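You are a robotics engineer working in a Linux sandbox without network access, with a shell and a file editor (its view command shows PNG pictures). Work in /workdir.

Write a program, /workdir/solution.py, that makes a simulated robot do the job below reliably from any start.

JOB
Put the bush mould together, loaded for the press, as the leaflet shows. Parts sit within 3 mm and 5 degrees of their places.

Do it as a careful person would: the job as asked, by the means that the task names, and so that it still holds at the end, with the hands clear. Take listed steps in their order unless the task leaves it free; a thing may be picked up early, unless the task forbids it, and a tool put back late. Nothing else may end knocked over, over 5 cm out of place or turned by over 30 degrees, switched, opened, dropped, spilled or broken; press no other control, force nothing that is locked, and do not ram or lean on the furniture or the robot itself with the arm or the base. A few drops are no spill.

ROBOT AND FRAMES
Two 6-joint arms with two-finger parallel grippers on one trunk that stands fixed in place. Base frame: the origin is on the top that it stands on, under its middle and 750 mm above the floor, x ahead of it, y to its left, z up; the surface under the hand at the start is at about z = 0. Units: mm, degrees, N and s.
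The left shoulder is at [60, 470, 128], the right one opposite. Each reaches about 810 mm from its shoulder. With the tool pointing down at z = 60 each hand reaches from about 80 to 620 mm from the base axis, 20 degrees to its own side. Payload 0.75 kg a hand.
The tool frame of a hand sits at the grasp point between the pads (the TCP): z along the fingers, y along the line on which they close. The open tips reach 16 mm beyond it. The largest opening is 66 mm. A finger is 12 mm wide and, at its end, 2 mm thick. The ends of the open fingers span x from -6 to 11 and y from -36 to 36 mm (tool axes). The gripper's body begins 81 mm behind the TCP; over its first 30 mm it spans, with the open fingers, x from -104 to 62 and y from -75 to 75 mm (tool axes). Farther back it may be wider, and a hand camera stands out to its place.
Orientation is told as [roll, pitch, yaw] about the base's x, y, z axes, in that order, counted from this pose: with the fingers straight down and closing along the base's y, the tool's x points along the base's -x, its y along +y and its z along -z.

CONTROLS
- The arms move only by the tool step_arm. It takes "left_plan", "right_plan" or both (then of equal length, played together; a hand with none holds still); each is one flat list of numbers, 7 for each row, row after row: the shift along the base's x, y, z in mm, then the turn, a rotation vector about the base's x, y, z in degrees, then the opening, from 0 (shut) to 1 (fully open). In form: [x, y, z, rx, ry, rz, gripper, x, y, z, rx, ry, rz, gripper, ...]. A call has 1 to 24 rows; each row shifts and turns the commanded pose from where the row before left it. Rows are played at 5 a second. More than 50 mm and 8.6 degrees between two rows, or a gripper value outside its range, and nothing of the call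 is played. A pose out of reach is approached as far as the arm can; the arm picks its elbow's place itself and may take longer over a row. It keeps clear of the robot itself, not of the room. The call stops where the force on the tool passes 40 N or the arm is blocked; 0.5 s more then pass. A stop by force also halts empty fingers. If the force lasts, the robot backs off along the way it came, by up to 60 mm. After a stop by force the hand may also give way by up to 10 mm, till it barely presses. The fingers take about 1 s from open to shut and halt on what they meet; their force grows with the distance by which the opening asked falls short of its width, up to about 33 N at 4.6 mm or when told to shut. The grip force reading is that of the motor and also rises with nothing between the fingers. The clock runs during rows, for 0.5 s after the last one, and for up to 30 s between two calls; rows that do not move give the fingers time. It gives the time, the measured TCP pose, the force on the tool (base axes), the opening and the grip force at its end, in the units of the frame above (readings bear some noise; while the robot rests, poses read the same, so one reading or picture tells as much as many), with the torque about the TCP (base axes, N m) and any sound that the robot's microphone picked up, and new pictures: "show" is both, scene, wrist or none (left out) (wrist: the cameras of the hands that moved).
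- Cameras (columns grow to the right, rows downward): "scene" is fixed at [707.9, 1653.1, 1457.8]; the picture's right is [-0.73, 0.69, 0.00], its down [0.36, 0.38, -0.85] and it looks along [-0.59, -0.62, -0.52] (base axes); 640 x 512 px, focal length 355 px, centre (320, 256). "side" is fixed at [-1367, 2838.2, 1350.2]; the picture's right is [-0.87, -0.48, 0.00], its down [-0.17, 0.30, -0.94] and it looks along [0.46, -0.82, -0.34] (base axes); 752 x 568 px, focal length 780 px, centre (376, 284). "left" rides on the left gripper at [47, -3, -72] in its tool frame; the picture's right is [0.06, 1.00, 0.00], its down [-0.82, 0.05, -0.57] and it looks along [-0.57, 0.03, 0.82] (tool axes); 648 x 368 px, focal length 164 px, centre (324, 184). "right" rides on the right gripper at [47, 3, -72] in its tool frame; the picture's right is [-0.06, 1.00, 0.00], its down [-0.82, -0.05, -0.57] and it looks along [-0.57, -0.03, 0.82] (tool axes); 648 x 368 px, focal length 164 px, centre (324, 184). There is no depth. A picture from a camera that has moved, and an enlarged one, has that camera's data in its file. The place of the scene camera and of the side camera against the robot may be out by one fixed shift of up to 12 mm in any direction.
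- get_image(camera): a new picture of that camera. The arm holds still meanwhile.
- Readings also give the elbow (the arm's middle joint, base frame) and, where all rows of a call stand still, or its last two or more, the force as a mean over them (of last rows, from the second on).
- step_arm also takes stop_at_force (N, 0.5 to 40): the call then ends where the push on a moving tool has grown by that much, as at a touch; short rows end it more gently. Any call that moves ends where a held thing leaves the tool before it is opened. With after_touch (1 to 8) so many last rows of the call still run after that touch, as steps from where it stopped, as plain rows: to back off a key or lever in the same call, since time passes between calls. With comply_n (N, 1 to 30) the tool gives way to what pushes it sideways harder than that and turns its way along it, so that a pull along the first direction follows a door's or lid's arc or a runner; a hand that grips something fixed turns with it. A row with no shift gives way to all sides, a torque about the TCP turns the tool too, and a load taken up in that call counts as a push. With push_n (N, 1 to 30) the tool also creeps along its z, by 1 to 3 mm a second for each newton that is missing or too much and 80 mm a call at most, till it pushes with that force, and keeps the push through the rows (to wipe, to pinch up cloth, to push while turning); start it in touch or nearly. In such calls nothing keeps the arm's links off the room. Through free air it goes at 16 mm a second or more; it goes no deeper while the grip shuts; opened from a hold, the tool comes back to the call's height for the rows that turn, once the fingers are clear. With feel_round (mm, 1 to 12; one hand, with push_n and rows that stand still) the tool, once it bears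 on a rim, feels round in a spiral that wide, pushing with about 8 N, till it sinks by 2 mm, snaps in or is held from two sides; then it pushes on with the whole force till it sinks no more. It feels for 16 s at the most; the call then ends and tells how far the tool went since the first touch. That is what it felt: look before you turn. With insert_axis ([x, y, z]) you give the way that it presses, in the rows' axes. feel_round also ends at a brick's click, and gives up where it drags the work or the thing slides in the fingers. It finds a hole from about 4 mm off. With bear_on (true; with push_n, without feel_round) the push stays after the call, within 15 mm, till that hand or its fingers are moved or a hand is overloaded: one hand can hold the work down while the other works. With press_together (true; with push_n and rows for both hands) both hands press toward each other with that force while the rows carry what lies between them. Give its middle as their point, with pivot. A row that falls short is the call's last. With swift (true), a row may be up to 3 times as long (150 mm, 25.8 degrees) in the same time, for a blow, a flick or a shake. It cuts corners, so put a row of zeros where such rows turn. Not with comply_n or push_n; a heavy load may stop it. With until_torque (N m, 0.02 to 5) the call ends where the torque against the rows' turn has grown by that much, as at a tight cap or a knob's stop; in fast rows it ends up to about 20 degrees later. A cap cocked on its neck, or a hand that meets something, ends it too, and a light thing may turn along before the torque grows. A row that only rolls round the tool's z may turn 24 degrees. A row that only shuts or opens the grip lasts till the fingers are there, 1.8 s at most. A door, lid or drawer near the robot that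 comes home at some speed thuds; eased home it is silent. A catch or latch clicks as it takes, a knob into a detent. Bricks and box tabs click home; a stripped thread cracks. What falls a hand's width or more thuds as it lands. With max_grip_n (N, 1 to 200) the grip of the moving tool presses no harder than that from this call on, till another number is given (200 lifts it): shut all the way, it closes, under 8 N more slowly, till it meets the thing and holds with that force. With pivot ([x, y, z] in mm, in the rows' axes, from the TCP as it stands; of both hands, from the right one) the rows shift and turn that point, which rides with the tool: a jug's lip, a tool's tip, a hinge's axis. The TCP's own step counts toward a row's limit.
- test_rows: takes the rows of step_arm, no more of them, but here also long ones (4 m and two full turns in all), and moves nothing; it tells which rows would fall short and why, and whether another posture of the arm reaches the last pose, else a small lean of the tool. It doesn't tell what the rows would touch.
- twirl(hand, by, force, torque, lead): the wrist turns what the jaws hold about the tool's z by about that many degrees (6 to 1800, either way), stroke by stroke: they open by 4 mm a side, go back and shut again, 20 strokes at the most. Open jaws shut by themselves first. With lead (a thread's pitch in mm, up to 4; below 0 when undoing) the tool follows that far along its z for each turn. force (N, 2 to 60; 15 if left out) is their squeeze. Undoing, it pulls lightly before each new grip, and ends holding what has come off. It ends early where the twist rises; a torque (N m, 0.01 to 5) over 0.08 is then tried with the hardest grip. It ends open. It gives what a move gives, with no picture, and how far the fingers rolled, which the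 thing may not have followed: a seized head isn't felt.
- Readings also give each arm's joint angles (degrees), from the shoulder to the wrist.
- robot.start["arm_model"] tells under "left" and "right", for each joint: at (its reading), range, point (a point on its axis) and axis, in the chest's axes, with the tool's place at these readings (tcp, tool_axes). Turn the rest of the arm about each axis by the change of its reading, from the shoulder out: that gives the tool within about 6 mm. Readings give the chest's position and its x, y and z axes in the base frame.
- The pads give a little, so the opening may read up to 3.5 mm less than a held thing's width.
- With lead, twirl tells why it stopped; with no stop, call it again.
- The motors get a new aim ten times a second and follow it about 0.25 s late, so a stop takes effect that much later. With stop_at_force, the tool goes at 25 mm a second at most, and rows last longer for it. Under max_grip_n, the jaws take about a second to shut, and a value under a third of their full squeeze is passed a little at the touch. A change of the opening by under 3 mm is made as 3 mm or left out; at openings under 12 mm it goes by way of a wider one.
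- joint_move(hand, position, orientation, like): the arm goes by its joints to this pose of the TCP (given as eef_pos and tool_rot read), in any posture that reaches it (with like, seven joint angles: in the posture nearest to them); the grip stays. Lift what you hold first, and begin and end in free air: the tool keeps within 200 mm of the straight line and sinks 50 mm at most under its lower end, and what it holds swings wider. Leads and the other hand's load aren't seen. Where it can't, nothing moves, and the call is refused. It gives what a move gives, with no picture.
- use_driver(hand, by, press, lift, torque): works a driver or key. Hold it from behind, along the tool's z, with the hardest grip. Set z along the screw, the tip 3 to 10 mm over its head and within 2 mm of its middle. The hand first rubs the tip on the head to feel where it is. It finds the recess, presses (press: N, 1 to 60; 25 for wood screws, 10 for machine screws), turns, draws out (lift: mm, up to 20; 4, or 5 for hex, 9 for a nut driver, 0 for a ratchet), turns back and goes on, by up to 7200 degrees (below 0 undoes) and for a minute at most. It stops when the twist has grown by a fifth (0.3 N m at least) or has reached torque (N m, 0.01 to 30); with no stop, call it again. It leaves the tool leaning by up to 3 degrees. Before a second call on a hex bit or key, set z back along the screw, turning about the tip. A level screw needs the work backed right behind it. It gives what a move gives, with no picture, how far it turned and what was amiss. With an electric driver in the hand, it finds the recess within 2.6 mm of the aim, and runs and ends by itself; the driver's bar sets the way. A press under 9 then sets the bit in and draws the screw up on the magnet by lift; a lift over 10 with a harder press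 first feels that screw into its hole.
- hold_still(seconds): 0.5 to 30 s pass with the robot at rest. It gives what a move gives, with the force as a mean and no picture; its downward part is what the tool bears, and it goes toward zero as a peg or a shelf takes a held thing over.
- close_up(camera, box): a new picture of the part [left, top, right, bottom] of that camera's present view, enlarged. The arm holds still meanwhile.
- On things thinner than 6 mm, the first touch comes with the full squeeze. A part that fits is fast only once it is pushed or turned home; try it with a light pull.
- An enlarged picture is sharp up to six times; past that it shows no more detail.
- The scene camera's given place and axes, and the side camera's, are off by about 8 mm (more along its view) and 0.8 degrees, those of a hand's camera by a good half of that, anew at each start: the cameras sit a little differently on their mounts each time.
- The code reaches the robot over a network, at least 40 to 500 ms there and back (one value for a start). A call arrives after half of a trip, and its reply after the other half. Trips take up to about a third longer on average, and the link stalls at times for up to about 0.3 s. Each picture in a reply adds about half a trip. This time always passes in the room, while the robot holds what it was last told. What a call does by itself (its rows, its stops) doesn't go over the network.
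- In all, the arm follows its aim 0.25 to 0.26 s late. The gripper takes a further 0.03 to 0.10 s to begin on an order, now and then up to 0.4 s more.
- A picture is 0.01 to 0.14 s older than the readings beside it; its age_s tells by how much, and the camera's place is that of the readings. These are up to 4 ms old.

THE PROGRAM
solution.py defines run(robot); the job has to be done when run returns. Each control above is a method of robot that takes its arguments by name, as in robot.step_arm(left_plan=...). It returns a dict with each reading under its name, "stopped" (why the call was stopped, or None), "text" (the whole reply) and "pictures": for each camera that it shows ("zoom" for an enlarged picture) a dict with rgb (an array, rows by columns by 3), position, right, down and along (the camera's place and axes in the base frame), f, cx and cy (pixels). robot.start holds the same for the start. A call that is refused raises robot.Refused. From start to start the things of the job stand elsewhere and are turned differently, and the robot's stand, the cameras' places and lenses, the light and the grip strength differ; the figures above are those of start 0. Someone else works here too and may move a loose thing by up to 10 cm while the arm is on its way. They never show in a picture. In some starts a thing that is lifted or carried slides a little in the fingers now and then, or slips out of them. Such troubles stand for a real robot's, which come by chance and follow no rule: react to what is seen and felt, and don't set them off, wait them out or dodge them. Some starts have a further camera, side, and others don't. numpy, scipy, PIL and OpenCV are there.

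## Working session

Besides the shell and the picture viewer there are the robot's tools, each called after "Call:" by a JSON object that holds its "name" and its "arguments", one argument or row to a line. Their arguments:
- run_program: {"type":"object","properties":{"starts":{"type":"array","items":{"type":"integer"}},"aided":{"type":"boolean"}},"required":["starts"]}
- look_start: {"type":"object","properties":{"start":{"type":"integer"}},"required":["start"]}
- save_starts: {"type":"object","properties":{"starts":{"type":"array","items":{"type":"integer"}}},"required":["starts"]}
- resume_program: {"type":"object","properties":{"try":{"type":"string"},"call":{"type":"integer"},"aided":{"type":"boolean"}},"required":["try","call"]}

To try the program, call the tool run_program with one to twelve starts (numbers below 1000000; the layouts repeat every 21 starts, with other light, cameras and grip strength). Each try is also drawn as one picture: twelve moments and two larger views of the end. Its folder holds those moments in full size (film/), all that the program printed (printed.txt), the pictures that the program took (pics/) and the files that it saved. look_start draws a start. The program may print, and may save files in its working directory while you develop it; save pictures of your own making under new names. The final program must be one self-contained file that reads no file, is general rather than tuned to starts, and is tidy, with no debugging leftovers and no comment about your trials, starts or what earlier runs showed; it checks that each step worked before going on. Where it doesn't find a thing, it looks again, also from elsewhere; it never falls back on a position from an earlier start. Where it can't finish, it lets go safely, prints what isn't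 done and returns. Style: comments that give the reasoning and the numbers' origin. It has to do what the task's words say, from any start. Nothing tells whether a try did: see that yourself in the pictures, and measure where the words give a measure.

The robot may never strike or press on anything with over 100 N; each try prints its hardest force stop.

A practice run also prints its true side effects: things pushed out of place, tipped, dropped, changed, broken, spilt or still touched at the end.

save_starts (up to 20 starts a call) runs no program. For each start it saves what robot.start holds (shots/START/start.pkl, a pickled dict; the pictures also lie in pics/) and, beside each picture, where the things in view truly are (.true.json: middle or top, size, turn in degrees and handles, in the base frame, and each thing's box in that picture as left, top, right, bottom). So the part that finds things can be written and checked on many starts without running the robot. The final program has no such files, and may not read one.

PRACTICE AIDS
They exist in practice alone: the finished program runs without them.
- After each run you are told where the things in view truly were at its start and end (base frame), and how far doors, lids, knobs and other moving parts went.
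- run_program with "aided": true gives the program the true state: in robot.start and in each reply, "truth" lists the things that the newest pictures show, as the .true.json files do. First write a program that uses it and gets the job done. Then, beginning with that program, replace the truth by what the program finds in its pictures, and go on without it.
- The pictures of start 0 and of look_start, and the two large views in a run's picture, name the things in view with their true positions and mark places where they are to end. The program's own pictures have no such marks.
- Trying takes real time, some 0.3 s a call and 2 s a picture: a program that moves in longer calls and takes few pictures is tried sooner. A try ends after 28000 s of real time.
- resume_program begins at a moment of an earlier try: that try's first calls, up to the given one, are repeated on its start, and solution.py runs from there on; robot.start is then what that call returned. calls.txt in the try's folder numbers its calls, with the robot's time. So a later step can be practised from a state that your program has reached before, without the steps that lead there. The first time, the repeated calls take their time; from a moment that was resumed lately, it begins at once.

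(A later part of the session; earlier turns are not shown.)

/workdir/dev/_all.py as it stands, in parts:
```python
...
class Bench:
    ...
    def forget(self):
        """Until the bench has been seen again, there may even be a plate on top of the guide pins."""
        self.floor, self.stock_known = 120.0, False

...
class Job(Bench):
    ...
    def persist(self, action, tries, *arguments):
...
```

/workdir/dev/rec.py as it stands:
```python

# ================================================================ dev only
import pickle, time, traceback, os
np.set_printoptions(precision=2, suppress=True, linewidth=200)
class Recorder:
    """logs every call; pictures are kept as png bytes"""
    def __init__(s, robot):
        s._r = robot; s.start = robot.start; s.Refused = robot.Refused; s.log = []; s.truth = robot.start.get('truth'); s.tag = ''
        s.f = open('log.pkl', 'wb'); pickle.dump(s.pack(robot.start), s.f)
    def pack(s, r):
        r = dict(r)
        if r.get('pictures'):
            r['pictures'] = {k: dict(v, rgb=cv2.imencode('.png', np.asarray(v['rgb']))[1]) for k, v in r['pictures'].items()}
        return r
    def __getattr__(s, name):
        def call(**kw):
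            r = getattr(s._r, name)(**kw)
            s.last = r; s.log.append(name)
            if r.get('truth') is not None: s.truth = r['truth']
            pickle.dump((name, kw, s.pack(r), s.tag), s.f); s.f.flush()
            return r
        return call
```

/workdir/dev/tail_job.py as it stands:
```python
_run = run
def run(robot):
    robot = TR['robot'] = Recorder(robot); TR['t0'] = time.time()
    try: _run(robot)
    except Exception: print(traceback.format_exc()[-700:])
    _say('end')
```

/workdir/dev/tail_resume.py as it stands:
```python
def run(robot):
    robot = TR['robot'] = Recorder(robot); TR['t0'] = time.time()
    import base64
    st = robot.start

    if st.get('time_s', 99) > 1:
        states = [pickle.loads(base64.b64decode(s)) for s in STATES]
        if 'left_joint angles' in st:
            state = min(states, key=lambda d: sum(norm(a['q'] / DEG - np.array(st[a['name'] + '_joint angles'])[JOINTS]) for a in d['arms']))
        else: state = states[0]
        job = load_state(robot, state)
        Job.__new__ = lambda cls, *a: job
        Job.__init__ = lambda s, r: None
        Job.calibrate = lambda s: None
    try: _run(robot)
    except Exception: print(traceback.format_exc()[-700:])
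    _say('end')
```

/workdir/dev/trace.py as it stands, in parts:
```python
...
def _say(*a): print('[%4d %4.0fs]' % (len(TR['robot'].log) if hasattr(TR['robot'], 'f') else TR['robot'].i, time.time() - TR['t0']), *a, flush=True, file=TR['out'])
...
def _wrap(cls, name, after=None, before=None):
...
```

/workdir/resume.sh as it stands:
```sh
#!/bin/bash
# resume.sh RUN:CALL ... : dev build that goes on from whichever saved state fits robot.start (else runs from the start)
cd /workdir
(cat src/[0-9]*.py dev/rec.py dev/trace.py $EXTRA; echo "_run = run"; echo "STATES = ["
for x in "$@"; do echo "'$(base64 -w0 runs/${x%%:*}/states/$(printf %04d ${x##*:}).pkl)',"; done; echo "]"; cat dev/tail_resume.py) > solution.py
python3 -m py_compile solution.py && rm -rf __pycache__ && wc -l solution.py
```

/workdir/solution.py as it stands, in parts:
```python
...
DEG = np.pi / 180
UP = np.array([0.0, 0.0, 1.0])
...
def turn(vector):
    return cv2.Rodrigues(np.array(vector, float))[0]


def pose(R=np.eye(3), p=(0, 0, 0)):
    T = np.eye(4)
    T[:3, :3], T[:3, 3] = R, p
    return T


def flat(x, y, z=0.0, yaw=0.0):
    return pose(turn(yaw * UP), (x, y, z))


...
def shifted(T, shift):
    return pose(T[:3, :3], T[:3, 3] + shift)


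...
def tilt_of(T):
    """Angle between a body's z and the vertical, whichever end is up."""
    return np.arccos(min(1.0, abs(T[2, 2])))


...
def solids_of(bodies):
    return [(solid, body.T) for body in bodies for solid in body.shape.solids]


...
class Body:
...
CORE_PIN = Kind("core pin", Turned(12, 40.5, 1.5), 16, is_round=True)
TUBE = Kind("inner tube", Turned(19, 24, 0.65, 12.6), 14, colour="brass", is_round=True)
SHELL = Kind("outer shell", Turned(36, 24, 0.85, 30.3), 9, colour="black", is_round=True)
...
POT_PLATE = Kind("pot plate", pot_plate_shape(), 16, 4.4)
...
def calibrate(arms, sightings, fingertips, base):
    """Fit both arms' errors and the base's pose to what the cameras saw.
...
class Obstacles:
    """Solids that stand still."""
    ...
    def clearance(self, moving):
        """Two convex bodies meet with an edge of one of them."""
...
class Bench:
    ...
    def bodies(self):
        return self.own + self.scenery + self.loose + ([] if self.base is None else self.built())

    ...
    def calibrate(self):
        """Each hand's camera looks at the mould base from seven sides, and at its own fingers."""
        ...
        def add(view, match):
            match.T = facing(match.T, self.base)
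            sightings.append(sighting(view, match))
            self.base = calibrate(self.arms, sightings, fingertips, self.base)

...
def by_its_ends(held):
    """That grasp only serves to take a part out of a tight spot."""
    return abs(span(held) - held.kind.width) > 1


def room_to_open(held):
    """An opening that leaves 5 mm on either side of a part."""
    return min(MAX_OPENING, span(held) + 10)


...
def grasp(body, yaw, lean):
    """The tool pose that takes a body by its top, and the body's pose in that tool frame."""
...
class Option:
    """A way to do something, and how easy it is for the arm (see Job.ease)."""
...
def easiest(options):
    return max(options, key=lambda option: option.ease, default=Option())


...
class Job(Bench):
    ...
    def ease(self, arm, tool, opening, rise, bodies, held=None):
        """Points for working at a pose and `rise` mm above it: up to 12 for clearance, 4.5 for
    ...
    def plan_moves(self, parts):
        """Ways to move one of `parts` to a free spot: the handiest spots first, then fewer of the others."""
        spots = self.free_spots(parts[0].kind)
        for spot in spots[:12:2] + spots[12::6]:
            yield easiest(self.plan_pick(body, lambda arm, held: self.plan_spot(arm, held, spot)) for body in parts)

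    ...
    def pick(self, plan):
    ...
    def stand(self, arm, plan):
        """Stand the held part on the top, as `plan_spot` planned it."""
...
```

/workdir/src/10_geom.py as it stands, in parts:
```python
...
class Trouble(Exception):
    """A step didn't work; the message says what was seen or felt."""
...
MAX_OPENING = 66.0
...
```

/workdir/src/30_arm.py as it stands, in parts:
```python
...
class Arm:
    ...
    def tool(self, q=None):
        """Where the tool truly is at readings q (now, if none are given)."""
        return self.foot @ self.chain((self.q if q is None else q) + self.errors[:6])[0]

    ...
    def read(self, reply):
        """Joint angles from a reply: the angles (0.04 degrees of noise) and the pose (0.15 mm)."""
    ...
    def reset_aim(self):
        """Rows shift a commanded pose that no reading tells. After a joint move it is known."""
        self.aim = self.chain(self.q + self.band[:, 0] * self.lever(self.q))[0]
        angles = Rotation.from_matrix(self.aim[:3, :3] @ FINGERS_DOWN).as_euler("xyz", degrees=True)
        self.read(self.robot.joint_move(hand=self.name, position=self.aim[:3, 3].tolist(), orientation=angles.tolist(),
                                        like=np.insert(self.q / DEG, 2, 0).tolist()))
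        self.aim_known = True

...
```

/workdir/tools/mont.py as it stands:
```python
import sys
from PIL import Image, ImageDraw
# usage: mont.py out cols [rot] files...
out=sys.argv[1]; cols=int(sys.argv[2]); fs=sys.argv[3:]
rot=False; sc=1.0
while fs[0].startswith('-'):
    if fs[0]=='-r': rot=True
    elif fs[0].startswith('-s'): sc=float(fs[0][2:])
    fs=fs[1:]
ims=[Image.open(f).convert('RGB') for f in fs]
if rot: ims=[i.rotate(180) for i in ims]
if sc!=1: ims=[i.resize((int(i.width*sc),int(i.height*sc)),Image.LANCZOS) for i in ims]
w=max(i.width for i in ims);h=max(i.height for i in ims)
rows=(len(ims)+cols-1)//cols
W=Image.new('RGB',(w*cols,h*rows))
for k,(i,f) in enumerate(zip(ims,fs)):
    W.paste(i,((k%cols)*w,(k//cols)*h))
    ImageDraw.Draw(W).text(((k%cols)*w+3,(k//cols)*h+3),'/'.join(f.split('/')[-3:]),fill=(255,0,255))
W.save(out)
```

```bash
cd /workdir; cut -c1-260 runs/063_start422/trace.txt | grep -v "step off" | head -70; ls runs/063_start422/ann
```

```text
[  33   53s] stock: missing [] [299.8 -35.7] [('pin block', [439, 5, 11]), ('leaflet', [509, -69, 1]), ('leaflet', [489, 690, 0]), ('core pin', [187, -59, 6], 'lying')]
[  33   54s] PLAN core pin -47.0 right from [187. -59.] ease 16.7/19.2 lean 45 
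[  34   70s]     travel off [-0.8  0.6 -0. ] deg [-3.  -0.3 -6.2] mm
[  35   71s]   ! look_at the core pin isn't where it was #0 merits 0.42/155
[  35   71s]   ! pick the core pin isn't where it was 
[  35   71s]   ! fill the core pin isn't where it was 
Trying again: the core pin isn't where it was.
[  67  127s] stock: missing ['core pin'] [299.7 -35.7] [('pin block', [439, 5, 10]), ('leaflet', [489, 691, 0]), ('leaflet', [509, -67, 1])]
[  98  202s] stock: missing ['core pin'] [299.5 -35.6] [('pin block', [439, 5, 10]), ('leaflet', [727, 343, 0]), ('leaflet', [489, 689, 0])]
[ 129  282s] stock: missing [] [299.6 -35.7] [('pin block', [439, 5, 11]), ('leaflet', [509, -68, 2]), ('leaflet', [726, 378, 0]), ('core pin', [187, -58, 6], 'lying')]
[ 129  282s] PLAN core pin -47.0 right from [187. -58.] ease 17.4/19.6 lean -40 
[ 132  306s]     travel off [-1.1  0.2 -0.2] deg [-1.8 -1.1 -8.2] mm
[ 133  306s]   look [-0.3 -0.2 -0.1] deg [-0.2  1.4 -1.2] mm #1 merits 0.58/140
[ 138  312s]   ! pick the fingers met something on their way down to the core pin 
[ 138  312s]   ! fill the fingers met something on their way down to the core pin 
Trying again: the fingers met something on their way down to the core pin.
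[ 140  319s]     travel off [ 0.5  0.7 -0.3] deg [ 1.4  3.5 -9.5] mm
[ 170  365s] stock: missing [] [299.7 -35.6] [('pin block', [439, 5, 10]), ('leaflet', [489, 691, 0]), ('leaflet', [509, -68, 1]), ('core pin', [187, -57, 7], 'lying')]
[ 170  365s] PLAN core pin -47.0 right from [187. -57.] ease 15.1/19.6 lean -40 
[ 173  382s]     travel off [-0.6 -0.  -0.3] deg [-2.8 -1.8 -6.3] mm
[ 174  383s]   look [-0.5 -0.4 -0.1] deg [-0.4  0.7 -1.9] mm #2 merits 0.59/139
[ 179  388s]   ! pick the fingers met something on their way down to the core pin 
[ 179  388s]   ! fill the fingers met something on their way down to the core pin 
Trying again: the fingers met something on their way down to the core pin.
[ 181  395s]     travel off [ 0.3  0.8 -0.9] deg [  1.6   4.1 -10.2] mm
[ 211  442s] stock: missing [] [299.5 -35.6] [('pin block', [439, 5, 10]), ('leaflet', [510, -68, 2]), ('leaflet', [489, 691, 0]), ('core pin', [498, -256, 6], 'lying')]
[ 211  444s] PLAN core pin -47.0 right from [ 498. -256.] ease 13.2/16.4 lean -16 RELAY
[ 215  466s]   ! look_at the core pin isn't where it was #3 merits 0.26/128
[ 215  466s]   ! pick the core pin isn't where it was 
[ 215  466s]   ! fill the core pin isn't where it was 
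Trying again: the core pin isn't where it was.
[ 247  519s] stock: missing [] [299.9 -36. ] [('pin block', [439, 5, 11]), ('leaflet', [510, -69, 1]), ('leaflet', [489, 691, 0]), ('core pin', [187, -59, 6], 'lying')]
[ 247  520s] PLAN core pin -47.0 right from [187. -59.] ease 14.7/18.3 lean 40 
[ 250  535s]     travel off [-1.3  0.5 -0.5] deg [ 1.3 -2.  -7.4] mm
[ 251  536s]   look [-0.  -0.  -0.1] deg [-0.5  1.9 -0.1] mm #4 merits 0.73/150
[ 260  547s]   picked: opening 10.5 off [-2.1 -2.7 -0.7] deg [ 1.5  0.4 -0.3] mm
[ 263  561s]     travel off [1.4 1.6 0.5] deg [-13.    7.1 -14.4] mm
[ 264  562s]   in hand [ 0.9 -0.3  1.3] deg [ 0.  -0.4 -0.8] mm
[ 264  562s]   aim: base [-0.1 -0.1 -0.6] deg [-1.5  0.2 -0.3] mm #5 merits 0.69/85 0.67/90 0.25/15 [ 83.  37.  82. -59.  69. -67.]
[ 271  576s]   enter: True
[ 272  578s]     slide z 46.0 [-0.  -0.2  0. ] deg [-0.3  0.   1.6] mm F [-0.9  2.7  2.2] (0,)
[ 273  580s]     slide z 45.7 [-0.  -0.2 -0. ] deg [-0.3 -0.1  1.5] mm F [2.6 2.5 2.8] (0,)
[ 273  580s]   lower: True [-0.  -0.2 -0. ] deg [-0.6 -0.2  1.5] mm F [2.6 2.5 2.8]
[ 279  592s]   SITS core pin [0. 0. 0.] deg [-0.2 -0.3 -0.2] mm home 0.61 raised 0.63
[ 279  592s]        #6 merits 0.77/345 0.71/176 0.61/67
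The mould is together and loaded.
[ 282  598s] end
000_look_at_FAIL.jpg
001_look_core_pin.jpg
002_look_core_pin.jpg
003_look_at_FAIL.jpg
004_look_core_pin.jpg
005_aim_core_pin.jpg
006_verify_core_pin.jpg
```

```bash
cd /workdir; cat > dev/x_foreign.py <<'E'
# the state comes from another try of the same start: take the arms from the readings and look again
_ls = load_state
def load_state(robot, d):
    s = _ls(robot, d)
    for a in s.arms:
        a.read(robot.start); a.held = None; a.grip = MAX_OPENING; a.reset_aim()
    s.active = min(s.arms, key=lambda a: abs(a.tool()[1, 3])); s.forget(); s.to_do[0].fetched = False
    return s
def _one(s):
    s.persist(s.fill, 5, s.to_do[0])
    raise Trouble('the test ends after one place')
Job.assemble = _one
E
EXTRA=dev/x_foreign.py ./resume.sh 062_start422:230
```

```text
2142 solution.py
```

Call:
{"name": "resume_program", "arguments": {
  "try": "061_start422",
  "call": 279
}}

```text
start 422: the program ran to its end; ended at 711 s after 83 calls; force stops 0; side effects: none; picture: runs/064_start422/film.png
truly, at the start (base frame, mm): mould base middle [297.0, -41.0, 12.0], turned -95.0 degrees; guide pin middle [440.0, 102.0, 50.0], turned -91.0 degrees; guide pin middle [436.0, -106.0, 50.0], turned -91.0 degrees; core pin middle [243.0, 169.0, 20.0], turned 121.0 degrees; inner tube middle [165.0, 200.0, 12.0], turned 11.0 degrees; outer shell middle [150.0, -29.0, 12.0], turned 110.0 degrees; core pin middle [218.0, -17.0, 20.0], turned 61.0 degrees; inner tube middle [172.0, 315.0, 12.0], turned 89.0 degrees; outer shell middle [59.0, 184.0, 12.0], turned -143.0 degrees; core pin middle [424.0, -160.0, 20.0], turned 92.0 degrees; inner tube middle [207.0, 81.0, 12.0], turned 15.0 degrees;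 outer shell middle [439.0, 193.0, 12.0], turned 89.0 degrees; cavity plate middle [171.0, -194.0, 12.0], turned -79.0 degrees; pot plate middle [327.0, -310.0, 10.0], turned -113.0 degrees; rubber charge middle [506.0, 193.0, 6.0], turned -140.0 degrees; rubber charge middle [303.0, 176.0, 6.0], turned -97.0 degrees
truly, at the end (base frame, mm): 
Stopping, as the test ends after one place. Not in the mould: core pin, inner tube, inner tube, inner tube, cavity plate, outer shell, outer shell, outer shell, pot plate, rubber charge, rubber charge, plunger plate.
```

```bash
cd /workdir; d=$(ls -d runs/*_start422 | tail -1); echo $d; cut -c1-420 $d/trace.txt | grep -v "step off" | head -60; ls $d/ann
```

```text
runs/064_start422
[  33   57s] stock: missing [] [299.8 -35.9] [('pin block', [439, 5, 11]), ('leaflet', [509, -69, 1]), ('leaflet', [489, 690, 0]), ('cavity plate', [176, -190, 13]), ('pot plate', [334, -305, 10]), ('plunger plate', [449, -331, 11]), ('rubber charge', [505, 201, 6]), ('rubber charge', [302, 181, 7]), ('outer shell', [437, 200, 12]), ('outer shell', [58, 185, 12]), ('outer shell', [153, -26, 13]), ('inner tube', [168,
[  33   64s] PLAN core pin -47.0 left from [153. -26.] ease 21.3/21.3 lean 0 RELAY
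[  36   90s]   look [-0.1  0.   0.9] deg [-0.1 -0.7 -1.2] mm #0 merits 0.64/333
[  43   99s]   picked: opening 34.7 off [ 0.  -0.2 -0. ] deg [-0.7 -0.  -1. ] mm
[  45  106s]   in hand [-0.  -0.4 -0. ] deg [-0.1  0.2  0.2] mm
[  52  116s]   stood #1 merits 0.54/330
[  52  116s] PLAN core pin -47.0 right from [187. -59.] ease 17.1/19.6 lean -40 
[  56  126s]   look [-0.4 -0.3  0. ] deg [-0.3  2.8 -0.8] mm #2 merits 0.56/138
[  66  138s]   picked: opening 10.5 off [-0.9 -0.5  0.2] deg [ 0.2  0.2 -0.7] mm
[  69  150s]   in hand [ 0.3 -0.  -0.4] deg [ 0.3 -0.4 -0.7] mm
[  69  150s]   aim: base [-0.1  0.1 -0.4] deg [-0.6  0.1  0.3] mm #3 merits 0.66/108 0.84/249 0.81/114 [ 79.  30.  89. -61.  59. 101.]
[  74  160s]   enter: True
[  75  162s]     slide z 52.1 [-0.  -0.2 -0.2] deg [-0.  -0.  -0.1] mm F [0.1 0.4 3.1] (0,)
[  75  162s]   lower: True [-0.  -0.2 -0.2] deg [-0.2 -0.1  0.7] mm F [0.1 0.4 3.1]
[  80  171s]   SITS core pin [ 0.   0.1 -0. ] deg [ 0.  -0.2 -0.2] mm home 0.64 raised 0.65
[  80  171s]        #4 merits 0.77/357 0.73/184 0.64/76
Stopping, as the test ends after one place. Not in the mould: core pin, inner tube, inner tube, inner tube, cavity plate, outer shell, outer shell, outer shell, pot plate, rubber charge, rubber charge, plunger plate.
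[  83  176s] end
000_look_outer_shell.jpg
001_stand.jpg
002_look_core_pin.jpg
003_aim_core_pin.jpg
004_verify_core_pin.jpg
```

```bash
cd /workdir; cat > dev/x_wall.py <<'E'
# injected fault: the last core pin, tube and shell are first laid along the base's side, 3 mm from it
_DONE = set()
def _lay(s, place):
    kind = place.kind; body = next(b for b in s.loose if b.kind is kind)
    rest, kind.rest = kind.rest, flat(0, 0, -900)
    try: move = next(m for m in s.plan_moves([body]) if m.ease > 10)
    finally: kind.rest = rest
    s.pick(move); s.stand(move.arm, move.then); body = s.loose[-1]
    _say('INJECT laid', kind.name, body.T[:3, 3].round(), 'tilt', round(tilt_of(body.T) / DEG))
    near = -np.sign(s.base[0, 1])
    for x, side in itertools.product((0, 40, -40, 70, -70), (near, -near)):
        wall = Body(kind, s.base @ flat(x, side * (45 + kind.width / 2 + 3), -12) @ pose(turn([0, np.pi / 2, 0]), kind.width / 2 * UP))
        others = [b for b in s.bodies() if b is not body]
        if Obstacles(solids_of(others)).clearance(solids_of([wall])) < 2: continue
        best_ = []
        for arm, lean, yaw, yaw2 in itertools.product(s.arms, (16, 25, 33, -16, -25), (90, 270), (90, 270)):
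            tool, held = grasp(wall, yaw * DEG, lean * DEG); tool2, _ = grasp(body, yaw2 * DEG, lean * DEG)
            e = min(s.ease(arm, T, room_to_open(held), 60, others) for T in (tool, tool2))
            best_.append(Option(e, arm=arm, body=body, yaw=yaw2 * DEG, lean=lean * DEG, held=held, tool=tool))
        o = easiest(best_)
        if o:
            s.pick(o); T = o.tool @ o.arm.held.T
            s.stand(o.arm, Option(0, T=shifted(T, (wall.T - T)[:3, 3])))
            _say('INJECT at wall', kind.name, wall.T[:3, 3].round()); s.forget(); return
    _say('INJECT no wall spot')
_fill2 = Job.fill
def _f(s, place):
    if place.kind in (CORE_PIN, TUBE, SHELL) and place.T[0, 3] < -1 and place.kind not in _DONE and s.stock_known:
        _DONE.add(place.kind)
        try: _lay(s, place)
        except StopIteration: _say('INJECT no way to lay')
    return _fill2(s, place)
Job.fill = _f
def _upto(s):
    s.calibrate()
    while s.to_do[0].kind is not POT_PLATE:
        s.persist(s.fill, 6, s.to_do[0]); s.to_do, s.tried = s.to_do[1:], []
    raise Trouble('the test ends before the pot plate')
Job.assemble = _upto
_wrap(Job, 'plan', lambda s, p, c, pl: _say('   moves', p.body.kind.name, 'BY ENDS' if by_its_ends(p.held) else 'across'))
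E
(cat src/[0-9]*.py dev/rec.py dev/trace.py dev/x_wall.py dev/tail_job.py) > solution.py; python3 -m py_compile solution.py; rm -rf __pycache__; wc -l solution.py
```

```text
2155 solution.py
```

Call:
{"name": "run_program", "arguments": {
  "starts": [400,411,417]
}}

```text
start 400: the program ran to its end; ended at 1620 s after 792 calls; force stops 1, the hardest at 47 N; side effects: bm shell0 is still touched; picture: runs/065_start400/film.png
truly, at the start (base frame, mm): mould base middle [290.0, -30.0, 12.0], turned -90.0 degrees; guide pin middle [415.0, 74.0, 50.0], turned -90.0 degrees; guide pin middle [415.0, -134.0, 50.0], turned -90.0 degrees; core pin middle [149.0, 221.0, 20.0], turned 40.0 degrees; inner tube middle [392.0, 156.0, 12.0], turned -160.0 degrees; outer shell middle [333.0, 135.0, 12.0], turned 89.0 degrees; core pin middle [259.0, 166.0, 20.0], turned 63.0 degrees; inner tube middle [209.0, 244.0, 12.0], turned 16.0 degrees; outer shell middle [375.0, 248.0, 12.0], turned 104.0 degrees; core pin middle [363.0, -17.0, 20.0], turned -93.0 degrees; inner tube middle [157.0, 131.0, 12.0], turned -51.0 degrees; outer shell middle [440.0, 340.0, 12.0], turned -17.0 degrees; cavity plate middle [90.0, -205.0, 12.0], turned 119.0 degrees; pot plate middle [341.0, -302.0, 10.0], turned -99.0 degrees; rubber charge middle [126.0, 22.0, 6.0], turned 176.0 degrees; rubber charge middle [459.0, 226.0, 6.0], turned -43.0 degrees
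truly, at the end (base frame, mm): mould base middle [290.0, -30.0, 12.0], turned -90.0 degrees; guide pin middle [290.0, 56.0, 51.0], turned -107.0 degrees; guide pin middle [290.0, -116.0, 51.0], turned -79.0 degrees; core pin middle [290.0, 17.0, 27.0], turned 56.0 degrees; inner tube middle [290.0, -30.0, 36.0], turned 122.0 degrees; outer shell middle [229.0, 382.0, 192.0], turned -180.0 degrees; core pin middle [290.0, -30.0, 27.0], turned 49.0 degrees; inner tube middle [289.0, 17.0, 36.0], turned 162.0 degrees; outer shell middle [290.0, -31.0, 36.0], turned 60.0 degrees; core pin middle [290.0, -77.0, 27.0], turned 163.0 degrees; inner tube middle [290.0, -77.0, 36.0], turned -69.0 degrees; outer shell middle [290.0, -78.0, 36.0], turned -76.0 degrees; cavity plate middle [290.0, -31.0, 36.0], turned 90.0 degrees; pot plate middle [341.0, -302.0, 10.0], turned -99.0 degrees; rubber charge middle [126.0, 22.0, 6.0], turned 176.0 degrees; rubber charge middle [459.0, 226.0, 6.0], turned -43.0 degrees
The core pin came to rest 16 mm above its place; aiming again.
The core pin came to rest 16 mm above its place; aiming again.
Trying again: the right arm was stopped: stopped in row 3 (right hand): the force on the tool passed its limit at 47 N (the readings are from after the stop); the commanded pose is now the measured one.
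Trying again: the core pin isn't where it was.
Trying again: a pose is out of the right arm's reach.
Trying again: the inner tube isn't where it was.
The inner tube came to rest 22 mm above its place; aiming again.
Trying again: the outer shell doesn't show between the fingers as it should.
Trying again: the outer shell doesn't show between the fingers as it should.
Trying again: the outer shell doesn't show between the fingers as it should.
Trying again: the outer shell doesn't show between the fingers as it should.
Trying again: the outer shell doesn't show between the fingers as it should.
Stopping, as the outer shell doesn't show between the fingers as it should. Not in the mould: outer shell, pot plate, rubber charge, rubber charge, plunger plate.
Trying again: the outer shell doesn't show between the fingers as it should.
Trying again: the outer shell doesn't show between the fingers as it should.
The left hand isn't clear: the outer shell doesn't show between the fingers as it should.

start 411: the program ran to its end; ended at 475 s after 249 calls; force stops 0; side effects: bm core0 is still touched; picture: runs/065_start411/film.png
truly, at the start (base frame, mm): mould base middle [290.0, 20.0, 12.0], turned -90.0 degrees; guide pin middle [449.0, 129.0, 50.0], turned -91.0 degrees; guide pin middle [444.0, -79.0, 50.0], turned -91.0 degrees; core pin middle [504.0, -219.0, 20.0], turned 152.0 degrees; inner tube middle [148.0, 129.0, 12.0], turned 174.0 degrees; outer shell middle [169.0, 24.0, 12.0], turned 49.0 degrees; core pin middle [50.0, 182.0, 20.0], turned 77.0 degrees; inner tube middle [379.0, 30.0, 12.0], turned 86.0 degrees; outer shell middle [350.0, 194.0, 12.0], turned -15.0 degrees; core pin middle [68.0, -158.0, 20.0], turned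 -89.0 degrees; inner tube middle [208.0, 223.0, 12.0], turned -130.0 degrees; outer shell middle [247.0, 330.0, 12.0], turned 73.0 degrees; cavity plate middle [236.0, -230.0, 12.0], turned 93.0 degrees; pot plate middle [325.0, -263.0, 10.0], turned -84.0 degrees; rubber charge middle [360.0, 276.0, 6.0], turned 172.0 degrees; rubber charge middle [511.0, 328.0, 6.0], turned 150.0 degrees
truly, at the end (base frame, mm): mould base middle [290.0, 20.0, 12.0], turned -90.0 degrees; guide pin middle [290.0, -66.0, 51.0], turned -118.0 degrees; guide pin middle [290.0, 106.0, 51.0], turned -70.0 degrees; core pin middle [166.0, -308.0, 38.0], turned -149.0 degrees; inner tube middle [148.0, 129.0, 12.0], turned 174.0 degrees; outer shell middle [169.0, 24.0, 12.0], turned 49.0 degrees; core pin middle [290.0, -27.0, 27.0], turned 78.0 degrees; inner tube middle [379.0, 30.0, 12.0], turned 86.0 degrees; outer shell middle [350.0, 194.0, 12.0], turned -15.0 degrees; core pin middle [290.0, 20.0, 27.0], turned -101.0 degrees; inner tube middle [208.0, 223.0, 12.0], turned -130.0 degrees; outer shell middle [247.0, 330.0, 12.0], turned 73.0 degrees; cavity plate middle [236.0, -230.0, 12.0], turned 93.0 degrees; pot plate middle [325.0, -263.0, 10.0], turned -84.0 degrees; rubber charge middle [360.0, 276.0, 6.0], turned 172.0 degrees; rubber charge middle [511.0, 328.0, 6.0], turned 150.0 degrees
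Trying again: the right hand meets something on its way down.
Trying again: something holds the right hand back.
Trying again: the core pin doesn't show between the fingers as it should.
Trying again: the core pin doesn't show between the fingers as it should.
Trying again: the core pin doesn't show between the fingers as it should.
Stopping, as the core pin doesn't show between the fingers as it should. Not in the mould: core pin, inner tube, inner tube, inner tube, cavity plate, outer shell, outer shell, outer shell, pot plate, rubber charge, rubber charge, plunger plate.
Trying again: the core pin doesn't show between the fingers as it should.
Trying again: the core pin doesn't show between the fingers as it should.
The right hand isn't clear: the core pin doesn't show between the fingers as it should.

start 417: the program ran to its end; ended at 1176 s after 640 calls; force stops 1, the hardest at 52 N; side effects: bm shell1 is still touched; picture: runs/065_start417/film.png
truly, at the start (base frame, mm): mould base middle [310.0, -5.0, 12.0], turned -88.0 degrees; guide pin middle [406.0, 77.0, 50.0], turned -80.0 degrees; guide pin middle [441.0, -128.0, 50.0], turned -80.0 degrees; core pin middle [428.0, 256.0, 20.0], turned -6.0 degrees; inner tube middle [280.0, 242.0, 12.0], turned 132.0 degrees; outer shell middle [197.0, -104.0, 12.0], turned -167.0 degrees; core pin middle [478.0, 161.0, 20.0], turned -158.0 degrees; inner tube middle [317.0, 138.0, 12.0], turned -72.0 degrees; outer shell middle [370.0, 146.0, 12.0], turned -105.0 degrees; core pin middle [231.0, 61.0, 20.0], turned -146.0 degrees; inner tube middle [376.0, 288.0, 12.0], turned -146.0 degrees; outer shell middle [208.0, 217.0, 12.0], turned 12.0 degrees; cavity plate middle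 [140.0, -288.0, 12.0], turned -157.0 degrees; pot plate middle [319.0, -282.0, 10.0], turned -103.0 degrees; rubber charge middle [154.0, -2.0, 6.0], turned 156.0 degrees; rubber charge middle [135.0, 109.0, 6.0], turned 16.0 degrees
truly, at the end (base frame, mm): mould base middle [310.0, -5.0, 12.0], turned -88.0 degrees; guide pin middle [307.0, 81.0, 51.0], turned -86.0 degrees; guide pin middle [313.0, -91.0, 51.0], turned -62.0 degrees; core pin middle [310.0, -5.0, 27.0], turned -33.0 degrees; inner tube middle [310.0, -5.0, 36.0], turned 119.0 degrees; outer shell middle [312.0, -52.0, 36.0], turned -151.0 degrees; core pin middle [309.0, 42.0, 27.0], turned 40.0 degrees; inner tube middle [309.0, 42.0, 36.0], turned -46.0 degrees; outer shell middle [231.0, 380.0, 200.0], turned 180.0 degrees; core pin middle [312.0, -52.0, 27.0], turned 52.0 degrees; inner tube middle [312.0, -52.0, 36.0], turned 157.0 degrees; outer shell middle [311.0, -4.0, 36.0], turned 15.0 degrees; cavity plate middle [311.0, -5.0, 36.0], turned -88.0 degrees; pot plate middle [319.0, -282.0, 10.0], turned -103.0 degrees; rubber charge middle [154.0, -2.0, 6.0], turned 156.0 degrees; rubber charge middle [135.0, 109.0, 6.0], turned 16.0 degrees
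Trying again: the right arm was stopped: stopped in row 6 (right hand): the force on the tool passed its limit at 52 N (the readings are from after the stop); the commanded pose is now the measured one.
Trying again: the core pin doesn't show between the fingers as it should.
Trying again: the core pin doesn't show between the fingers as it should.
Trying again: the outer shell doesn't show between the fingers as it should.
Trying again: the outer shell doesn't show between the fingers as it should.
Trying again: the outer shell doesn't show between the fingers as it should.
Trying again: the outer shell doesn't show between the fingers as it should.
Trying again: the outer shell doesn't show between the fingers as it should.
Stopping, as the outer shell doesn't show between the fingers as it should. Not in the mould: outer shell, pot plate, rubber charge, rubber charge, plunger plate.
Trying again: the outer shell doesn't show between the fingers as it should.
Trying again: the outer shell doesn't show between the fingers as it should.
The left hand isn't clear: the outer shell doesn't show between the fingers as it should.
```

```bash
cd /workdir; for d in runs/065_*; do echo == $d; grep -E "INJECT|Trying|!|RELAY|BY ENDS|Traceback|Error|missing \['" $d/trace.txt | cut -c1-170; done
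```

```text
== runs/065_start400
[ 229  462s] INJECT laid core pin [206. 101.   6.] tilt 90
[ 247  499s] INJECT at wall core pin [232. -31.   6.]
[ 279  581s] stock: missing ['core pin'] [285.7 -31.1] [('pin block', [410, -32, 11]), ('leaflet', [507, -77, 1]), ('leaflet', [496, 680, 0]), ('cavity plate', [85, -205,
[ 310  674s] PLAN core pin -47.0 right from [235. -18.] ease 11.0/11.9 lean -25 RELAY
[ 310  674s]    moves core pin BY ENDS
[ 328  743s]   ! step the right arm was stopped: stopped in row 3 (right hand): the force on the tool passed its limit at 47 N (the readings are from after the stop); the
[ 328  743s]   ! approach the right arm was stopped: stopped in row 3 (right hand): the force on the tool passed its limit at 47 N (the readings are from after the stop);
[ 328  743s]   ! stand the right arm was stopped: stopped in row 3 (right hand): the force on the tool passed its limit at 47 N (the readings are from after the stop); th
[ 328  743s]   ! fill the right arm was stopped: stopped in row 3 (right hand): the force on the tool passed its limit at 47 N (the readings are from after the stop); the
Trying again: the right arm was stopped: stopped in row 3 (right hand): the force on the tool passed its limit at 47 N (the readings are from after the stop); the command
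[ 343  784s]   ! look_at the core pin isn't where it was #21 merits 0.22/154
[ 343  784s]   ! pick the core pin isn't where it was 
[ 343  784s]   ! fill the core pin isn't where it was 
Trying again: the core pin isn't where it was.
[ 471 1090s] INJECT laid inner tube [180.  75.  10.] tilt 90
[ 489 1130s] INJECT at wall inner tube [229. -30.  10.]
[ 521 1209s] stock: missing ['inner tube'] [285.8 -30.9] [('pin block', [410, -32, 11]), ('leaflet', [508, -78, 1]), ('leaflet', [496, 680, 0]), ('cavity plate', [85, -20
[ 552 1300s] PLAN inner tube -47.0 right from [231. -36.] ease 14.1/16.4 lean 40 RELAY
[ 552 1300s]    moves inner tube BY ENDS
[ 561 1341s]   ! travel a pose is out of the right arm's reach 
[ 561 1341s]   ! stand a pose is out of the right arm's reach 
[ 561 1341s]   ! fill a pose is out of the right arm's reach 
Trying again: a pose is out of the right arm's reach.
[ 574 1387s]   ! look_at the inner tube isn't where it was #37 merits 0.37/264
[ 574 1387s]   ! pick the inner tube isn't where it was 
[ 574 1387s]   ! fill the inner tube isn't where it was 
Trying again: the inner tube isn't where it was.
[ 758 1918s] INJECT laid outer shell [130. 124.  18.] tilt 90
[ 773 1955s]   ! look_in_hand the outer shell doesn't show between the fingers as it should #64 merits 0.26/103
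[ 773 1955s]   ! stand the outer shell doesn't show between the fingers as it should 
Trying again: the outer shell doesn't show between the fingers as it should.
[ 775 1964s]   ! look_in_hand the outer shell doesn't show between the fingers as it should #65 merits 0.28/104
[ 775 1964s]   ! stand the outer shell doesn't show between the fingers as it should 
[ 775 1964s]   ! fill the outer shell doesn't show between the fingers as it should 
Trying again: the outer shell doesn't show between the fingers as it should.
[ 777 1971s]   ! look_in_hand the outer shell doesn't show between the fingers as it should #66 merits 0.27/102
[ 777 1971s]   ! stand the outer shell doesn't show between the fingers as it should 
[ 777 1971s]   ! fill the outer shell doesn't show between the fingers as it should 
Trying again: the outer shell doesn't show between the fingers as it should.
[ 779 1978s]   ! look_in_hand the outer shell doesn't show between the fingers as it should #67 merits 0.28/104
[ 779 1978s]   ! stand the outer shell doesn't show between the fingers as it should 
[ 779 1978s]   ! fill the outer shell doesn't show between the fingers as it should 
Trying again: the outer shell doesn't show between the fingers as it should.
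[ 781 1986s]   ! look_in_hand the outer shell doesn't show between the fingers as it should #68 merits 0.28/103
[ 781 1986s]   ! stand the outer shell doesn't show between the fingers as it should 
[ 781 1986s]   ! fill the outer shell doesn't show between the fingers as it should 
Trying again: the outer shell doesn't show between the fingers as it should.
[ 783 1994s]   ! look_in_hand the outer shell doesn't show between the fingers as it should #69 merits 0.27/103
[ 783 1994s]   ! stand the outer shell doesn't show between the fingers as it should 
[ 783 1994s]   ! fill the outer shell doesn't show between the fingers as it should 
[ 785 2001s]   ! look_in_hand the outer shell doesn't show between the fingers as it should #70 merits 0.27/103
[ 785 2001s]   ! stand the outer shell doesn't show between the fingers as it should 
Trying again: the outer shell doesn't show between the fingers as it should.
[ 787 2008s]   ! look_in_hand the outer shell doesn't show between the fingers as it should #71 merits 0.27/104
[ 787 2008s]   ! stand the outer shell doesn't show between the fingers as it should 
Trying again: the outer shell doesn't show between the fingers as it should.
[ 789 2014s]   ! look_in_hand the outer shell doesn't show between the fingers as it should #72 merits 0.27/102
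[ 789 2014s]   ! stand the outer shell doesn't show between the fingers as it should 
== runs/065_start411
[ 200  383s] INJECT laid core pin [130. -74.   6.] tilt 90
[ 222  437s]   ! approach the right hand meets something on its way down #15 merits 0.56/104
[ 222  437s]   ! stand the right hand meets something on its way down 
Trying again: the right hand meets something on its way down.
[ 225  453s]   ! travel something holds the right hand back 
[ 225  453s]   ! stand something holds the right hand back 
[ 225  453s]   ! fill something holds the right hand back 
Trying again: something holds the right hand back.
[ 228  462s]   ! look_in_hand the core pin doesn't show between the fingers as it should #16 merits 0.27/115
[ 228  462s]   ! stand the core pin doesn't show between the fingers as it should 
[ 228  462s]   ! fill the core pin doesn't show between the fingers as it should 
Trying again: the core pin doesn't show between the fingers as it should.
[ 231  472s]   ! look_in_hand the core pin doesn't show between the fingers as it should #17 merits 0.28/114
[ 231  472s]   ! stand the core pin doesn't show between the fingers as it should 
[ 231  472s]   ! fill the core pin doesn't show between the fingers as it should 
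Trying again: the core pin doesn't show between the fingers as it should.
[ 234  482s]   ! look_in_hand the core pin doesn't show between the fingers as it should #18 merits 0.23/110
[ 234  482s]   ! stand the core pin doesn't show between the fingers as it should 
[ 234  482s]   ! fill the core pin doesn't show between the fingers as it should 
Trying again: the core pin doesn't show between the fingers as it should.
[ 237  491s]   ! look_in_hand the core pin doesn't show between the fingers as it should #19 merits 0.27/112
[ 237  491s]   ! stand the core pin doesn't show between the fingers as it should 
[ 237  491s]   ! fill the core pin doesn't show between the fingers as it should 
[ 243  513s]   ! look_in_hand the core pin doesn't show between the fingers as it should #20 merits 0.26/110
[ 243  513s]   ! stand the core pin doesn't show between the fingers as it should 
Trying again: the core pin doesn't show between the fingers as it should.
[ 246  523s]   ! look_in_hand the core pin doesn't show between the fingers as it should #21 merits 0.25/111
[ 246  523s]   ! stand the core pin doesn't show between the fingers as it should 
Trying again: the core pin doesn't show between the fingers as it should.
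[ 249  532s]   ! look_in_hand the core pin doesn't show between the fingers as it should #22 merits 0.26/109
[ 249  532s]   ! stand the core pin doesn't show between the fingers as it should 
== runs/065_start417
[ 202  387s] INJECT laid core pin [205. 150.   6.] tilt 90
[ 222  422s] INJECT at wall core pin [254.  -5.   6.]
[ 254  486s] PLAN core pin -47.0 right from [254.   7.] ease 12.0/12.0 lean -25 RELAY
[ 254  486s]    moves core pin BY ENDS
[ 268  543s]   ! approach the right arm was stopped: stopped in row 6 (right hand): the force on the tool passed its limit at 52 N (the readings are from after the stop);
[ 268  543s]   ! stand the right arm was stopped: stopped in row 6 (right hand): the force on the tool passed its limit at 52 N (the readings are from after the stop); th
[ 268  543s]   ! fill the right arm was stopped: stopped in row 6 (right hand): the force on the tool passed its limit at 52 N (the readings are from after the stop); the
Trying again: the right arm was stopped: stopped in row 6 (right hand): the force on the tool passed its limit at 52 N (the readings are from after the stop); the command
[ 273  557s]   ! look_in_hand the core pin doesn't show between the fingers as it should #18 merits 0.38/96
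[ 273  557s]   ! stand the core pin doesn't show between the fingers as it should 
[ 273  557s]   ! fill the core pin doesn't show between the fingers as it should 
Trying again: the core pin doesn't show between the fingers as it should.
[ 275  564s]   ! look_in_hand the core pin doesn't show between the fingers as it should #19 merits 0.36/95
[ 275  564s]   ! stand the core pin doesn't show between the fingers as it should 
[ 275  564s]   ! fill the core pin doesn't show between the fingers as it should 
Trying again: the core pin doesn't show between the fingers as it should.
[ 384  786s] INJECT laid inner tube [180.  50.  10.] tilt 90
[ 402  824s] INJECT at wall inner tube [250.  -6.  10.]
[ 434  891s] PLAN inner tube -47.0 left from [248.  -7.] ease 14.1/10.3 lean -25 RELAY
[ 434  891s]    moves inner tube BY ENDS
[ 609 1402s] INJECT laid outer shell [181. 200.  18.] tilt 90
[ 621 1431s]   ! look_in_hand the outer shell doesn't show between the fingers as it should #65 merits 0.31/111
[ 621 1431s]   ! stand the outer shell doesn't show between the fingers as it should 
Trying again: the outer shell doesn't show between the fingers as it should.
[ 623 1440s]   ! look_in_hand the outer shell doesn't show between the fingers as it should #66 merits 0.25/109
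[ 623 1440s]   ! stand the outer shell doesn't show between the fingers as it should 
[ 623 1440s]   ! fill the outer shell doesn't show between the fingers as it should 
Trying again: the outer shell doesn't show between the fingers as it should.
[ 625 1446s]   ! look_in_hand the outer shell doesn't show between the fingers as it should #67 merits 0.25/110
[ 625 1446s]   ! stand the outer shell doesn't show between the fingers as it should 
[ 625 1446s]   ! fill the outer shell doesn't show between the fingers as it should 
Trying again: the outer shell doesn't show between the fingers as it should.
[ 627 1452s]   ! look_in_hand the outer shell doesn't show between the fingers as it should #68 merits 0.25/108
[ 627 1452s]   ! stand the outer shell doesn't show between the fingers as it should 
[ 627 1452s]   ! fill the outer shell doesn't show between the fingers as it should 
Trying again: the outer shell doesn't show between the fingers as it should.
[ 629 1458s]   ! look_in_hand the outer shell doesn't show between the fingers as it should #69 merits 0.25/108
[ 629 1458s]   ! stand the outer shell doesn't show between the fingers as it should 
[ 629 1458s]   ! fill the outer shell doesn't show between the fingers as it should 
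Trying again: the outer shell doesn't show between the fingers as it should.
[ 631 1464s]   ! look_in_hand the outer shell doesn't show between the fingers as it should #70 merits 0.25/108
[ 631 1464s]   ! stand the outer shell doesn't show between the fingers as it should 
[ 631 1464s]   ! fill the outer shell doesn't show between the fingers as it should 
[ 633 1470s]   ! look_in_hand the outer shell doesn't show between the fingers as it should #71 merits 0.25/109
[ 633 1470s]   ! stand the outer shell doesn't show between the fingers as it should 
Trying again: the outer shell doesn't show between the fingers as it should.
[ 635 1476s]   ! look_in_hand the outer shell doesn't show between the fingers as it should #72 merits 0.25/108
[ 635 1476s]   ! stand the outer shell doesn't show between the fingers as it should 
Trying again: the outer shell doesn't show between the fingers as it should.
[ 637 1482s]   ! look_in_hand the outer shell doesn't show between the fingers as it should #73 merits 0.25/110
[ 637 1482s]   ! stand the outer shell doesn't show between the fingers as it should 
```

```bash
cd /workdir; sed -n '/ 310  674s/,/ 343  784s/p' runs/065_start400/trace.txt | cut -c1-150 | grep -v stock | head -32; echo; sed -n '/ 254  486s. PLAN/,/ 273  557s/p' runs/065_start417/trace.txt | cut -c1-150 | head -22; echo; sed -n '/INJECT laid/,/ 225  453s/p' runs/065_start411/trace.txt | cut -c1-150 | head -24
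python3 tools/mont.py /tmp/v.png 3 -s0.75 runs/065_start400/ann/0{19,20,21,64}* runs/065_start411/ann/0{14,15,16}* runs/065_start417/ann/0{16,17,18,64,65}*
```

```text
[ 310  674s] PLAN core pin -47.0 right from [235. -18.] ease 11.0/11.9 lean -25 RELAY
[ 310  674s]    moves core pin BY ENDS
[ 313  702s]     travel off [-0.7  0.3 -0. ] deg [ 0.1 -0.7 -8. ] mm
[ 314  702s]   look [-0.   0.  -0.3] deg [-1.2  0.3  0.1] mm #18 merits 0.65/130
[ 316  705s]     step off 0.47 z 34.0 [ 0.1 -0.   0.1] deg [ 0.1 -0.5 -0.1] mm F [0.5 1.4 2.1] 
[ 317  706s]     step off 0.16 z 31.2 [ 0.2 -0.1  0.2] deg [-0.   0.1  0.1] mm F [0.6 1.2 1.4] 
[ 319  708s]     step off 0.82 z 17.3 [0.1 0.2 0.1] deg [-0.7  0.3  0.1] mm F [-0.1  0.8  2.6] 
[ 320  710s]   picked: opening 39.3 off [  76.1   -0.3 -163.1] deg [  0.3 -12.2  -0.7] mm
[ 325  735s]   in hand [ 0.1 -0.  -0.1] deg [-0.3  0.2  0.1] mm
[ 327  741s]     step off 7.29 z 28.7 [ 0.9  2.7 -2.3] deg [ 7.1  0.5 12.9] mm F [ -4.8 -15.2  22.5] 
[ 328  743s]   ! step the right arm was stopped: stopped in row 3 (right hand): the force on the tool passed its limit at 47 N (the readings are from 
[ 328  743s]   ! approach the right arm was stopped: stopped in row 3 (right hand): the force on the tool passed its limit at 47 N (the readings are f
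[ 328  743s]   ! stand the right arm was stopped: stopped in row 3 (right hand): the force on the tool passed its limit at 47 N (the readings are from
[ 328  743s]   ! fill the right arm was stopped: stopped in row 3 (right hand): the force on the tool passed its limit at 47 N (the readings are from 
Trying again: the right arm was stopped: stopped in row 3 (right hand): the force on the tool passed its limit at 47 N (the readings are from after th
[ 332  760s]     travel off [-2.9  0.3  5.8] deg [ -5.2  -2.2 -20.1] mm
[ 333  761s]   in hand [ 0.1 15.  -0.2] deg [-8.   0.7 19.2] mm
[ 335  767s]     step off 0.29 z 44.1 [-0.3  0.   0.3] deg [-0.3 -0.  -0.5] mm F [-1.1  0.2  2. ] 
[ 336  769s]     step off 0.83 z 41.4 [ 0.3  0.1 -0.2] deg [-0.5  0.6 -0.2] mm F [-0.7  0.6  2.1] 
[ 337  770s]     step off 0.68 z 37.6 [ 0.2 -0.2  0.2] deg [ 0.5 -0.5  0.5] mm F [-0.2  0.6  2.8] 
[ 340  775s]   stood #20 merits 0.36/104
[ 340  775s] PLAN core pin -47.0 right from [130. -50.] ease 17.3/19.8 lean 45 
[ 340  775s]    moves core pin across
[ 343  784s]   ! look_at the core pin isn't where it was #21 merits 0.22/154

[ 254  486s] PLAN core pin -47.0 right from [254.   7.] ease 12.0/12.0 lean -25 RELAY
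[ 254  486s]    moves core pin BY ENDS
[ 257  512s]   look [0.  0.  0.1] deg [1.1 0.4 1.4] mm #16 merits 0.59/130
[ 259  514s]     step off 1.11 z 35.5 [-0.1  0.1 -0.4] deg [ 0.2 -1.  -0.3] mm F [-0.3 -0.7  1.3] 
[ 260  515s]     step off 1.33 z 33.5 [0.4 0.2 0.2] deg [-0.1  1.2  0.7] mm F [ 0.3 -0.3  2.3] 
[ 262  517s]     step off 0.13 z 17.6 [-0.4 -0.   0.1] deg [ 0.  -0.1 -1.2] mm F [-0.3 -1.3  2. ] 
[ 263  519s]   picked: opening 39.4 off [ 0.2 -0.1  0.5] deg [  1.1 -12.2  -2. ] mm
[ 267  540s]   in hand [ 0.2 -6.9 -0.3] deg [-7.8  0.3  9.2] mm
[ 268  543s]   ! approach the right arm was stopped: stopped in row 6 (right hand): the force on the tool passed its limit at 52 N (the readings are f
[ 268  543s]   ! stand the right arm was stopped: stopped in row 6 (right hand): the force on the tool passed its limit at 52 N (the readings are from
[ 268  543s]   ! fill the right arm was stopped: stopped in row 6 (right hand): the force on the tool passed its limit at 52 N (the readings are from 
Trying again: the right arm was stopped: stopped in row 6 (right hand): the force on the tool passed its limit at 52 N (the readings are from after th
[ 273  557s]   ! look_in_hand the core pin doesn't show between the fingers as it should #18 merits 0.38/96

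[ 200  383s] INJECT laid core pin [130. -74.   6.] tilt 90
[ 204  393s]   look [ 0. -0.  3.] deg [ 1.9 -1.2 -0.7] mm #14 merits 0.57/131
[ 206  396s]     step off 0.88 z 34.8 [-0.3 -0.1  0.2] deg [-0.8 -0.3 -0.8] mm F [-1.  -1.1  1.7] 
[ 207  397s]     step off 0.77 z 33.7 [0.4 0.3 0. ] deg [0.5 0.6 1.1] mm F [0.2 0.6 2.6] 
[ 209  399s]     step off 1.10 z 18.2 [-0.1 -0.1 -0.1] deg [ 0.8 -0.7 -0.5] mm F [ 0.7 -1.5  5.6] 
[ 210  400s]   picked: opening 39.2 off [179.7  -0.2  -9.5] deg [-0.6 12.2 -0.1] mm
[ 213  415s]   in hand [ 0.1 -7.  -0.1] deg [ 9.8 -1.   2.3] mm
[ 215  421s]     step off 7.94 z 27.6 [-0.5  0.1  1.1] deg [-7.8  1.4 -4.9] mm F [-3.9 -3.5  2. ] 
[ 216  423s]     step off 8.21 z 26.8 [-0.5  0.1  0.6] deg [-8.1  1.3 -2.7] mm F [-7.1 -4.5  0.9] 
[ 217  425s]     step off 8.30 z 26.7 [-0.6 -0.4  0.7] deg [-8.3  1.2 -2.7] mm F [-8.4 -2.2  1.4] 
[ 218  429s]     step off 7.56 z 26.6 [-0.6 -1.4  0.3] deg [-7.8  1.4 -2.8] mm F [-10.7  -5.5   2. ] 
[ 219  431s]     step off 7.60 z 26.6 [-0.6 -1.7  0.1] deg [-7.9  1.4 -2.9] mm F [-12.9  -6.4   0.1] 
[ 220  433s]     step off 7.54 z 26.4 [-0.5 -2.2 -0.2] deg [-8.   1.5 -3. ] mm F [-15.9  -7.2  -0.3] 
[ 221  435s]     step off 7.47 z 26.4 [-0.5 -2.3 -0.2] deg [-7.9  1.4 -3. ] mm F [-17.5  -8.1   1.8] 
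[ 222  437s]     step off 7.39 z 26.4 [-0.4 -2.6 -0.1] deg [-7.9  1.7 -3. ] mm F [-19.7  -9.4   1.1] 
[ 222  437s]   ! approach the right hand meets something on its way down #15 merits 0.56/104
[ 222  437s]   ! stand the right hand meets something on its way down 
Trying again: the right hand meets something on its way down.
[ 225  453s]   ! travel something holds the right hand back 
```

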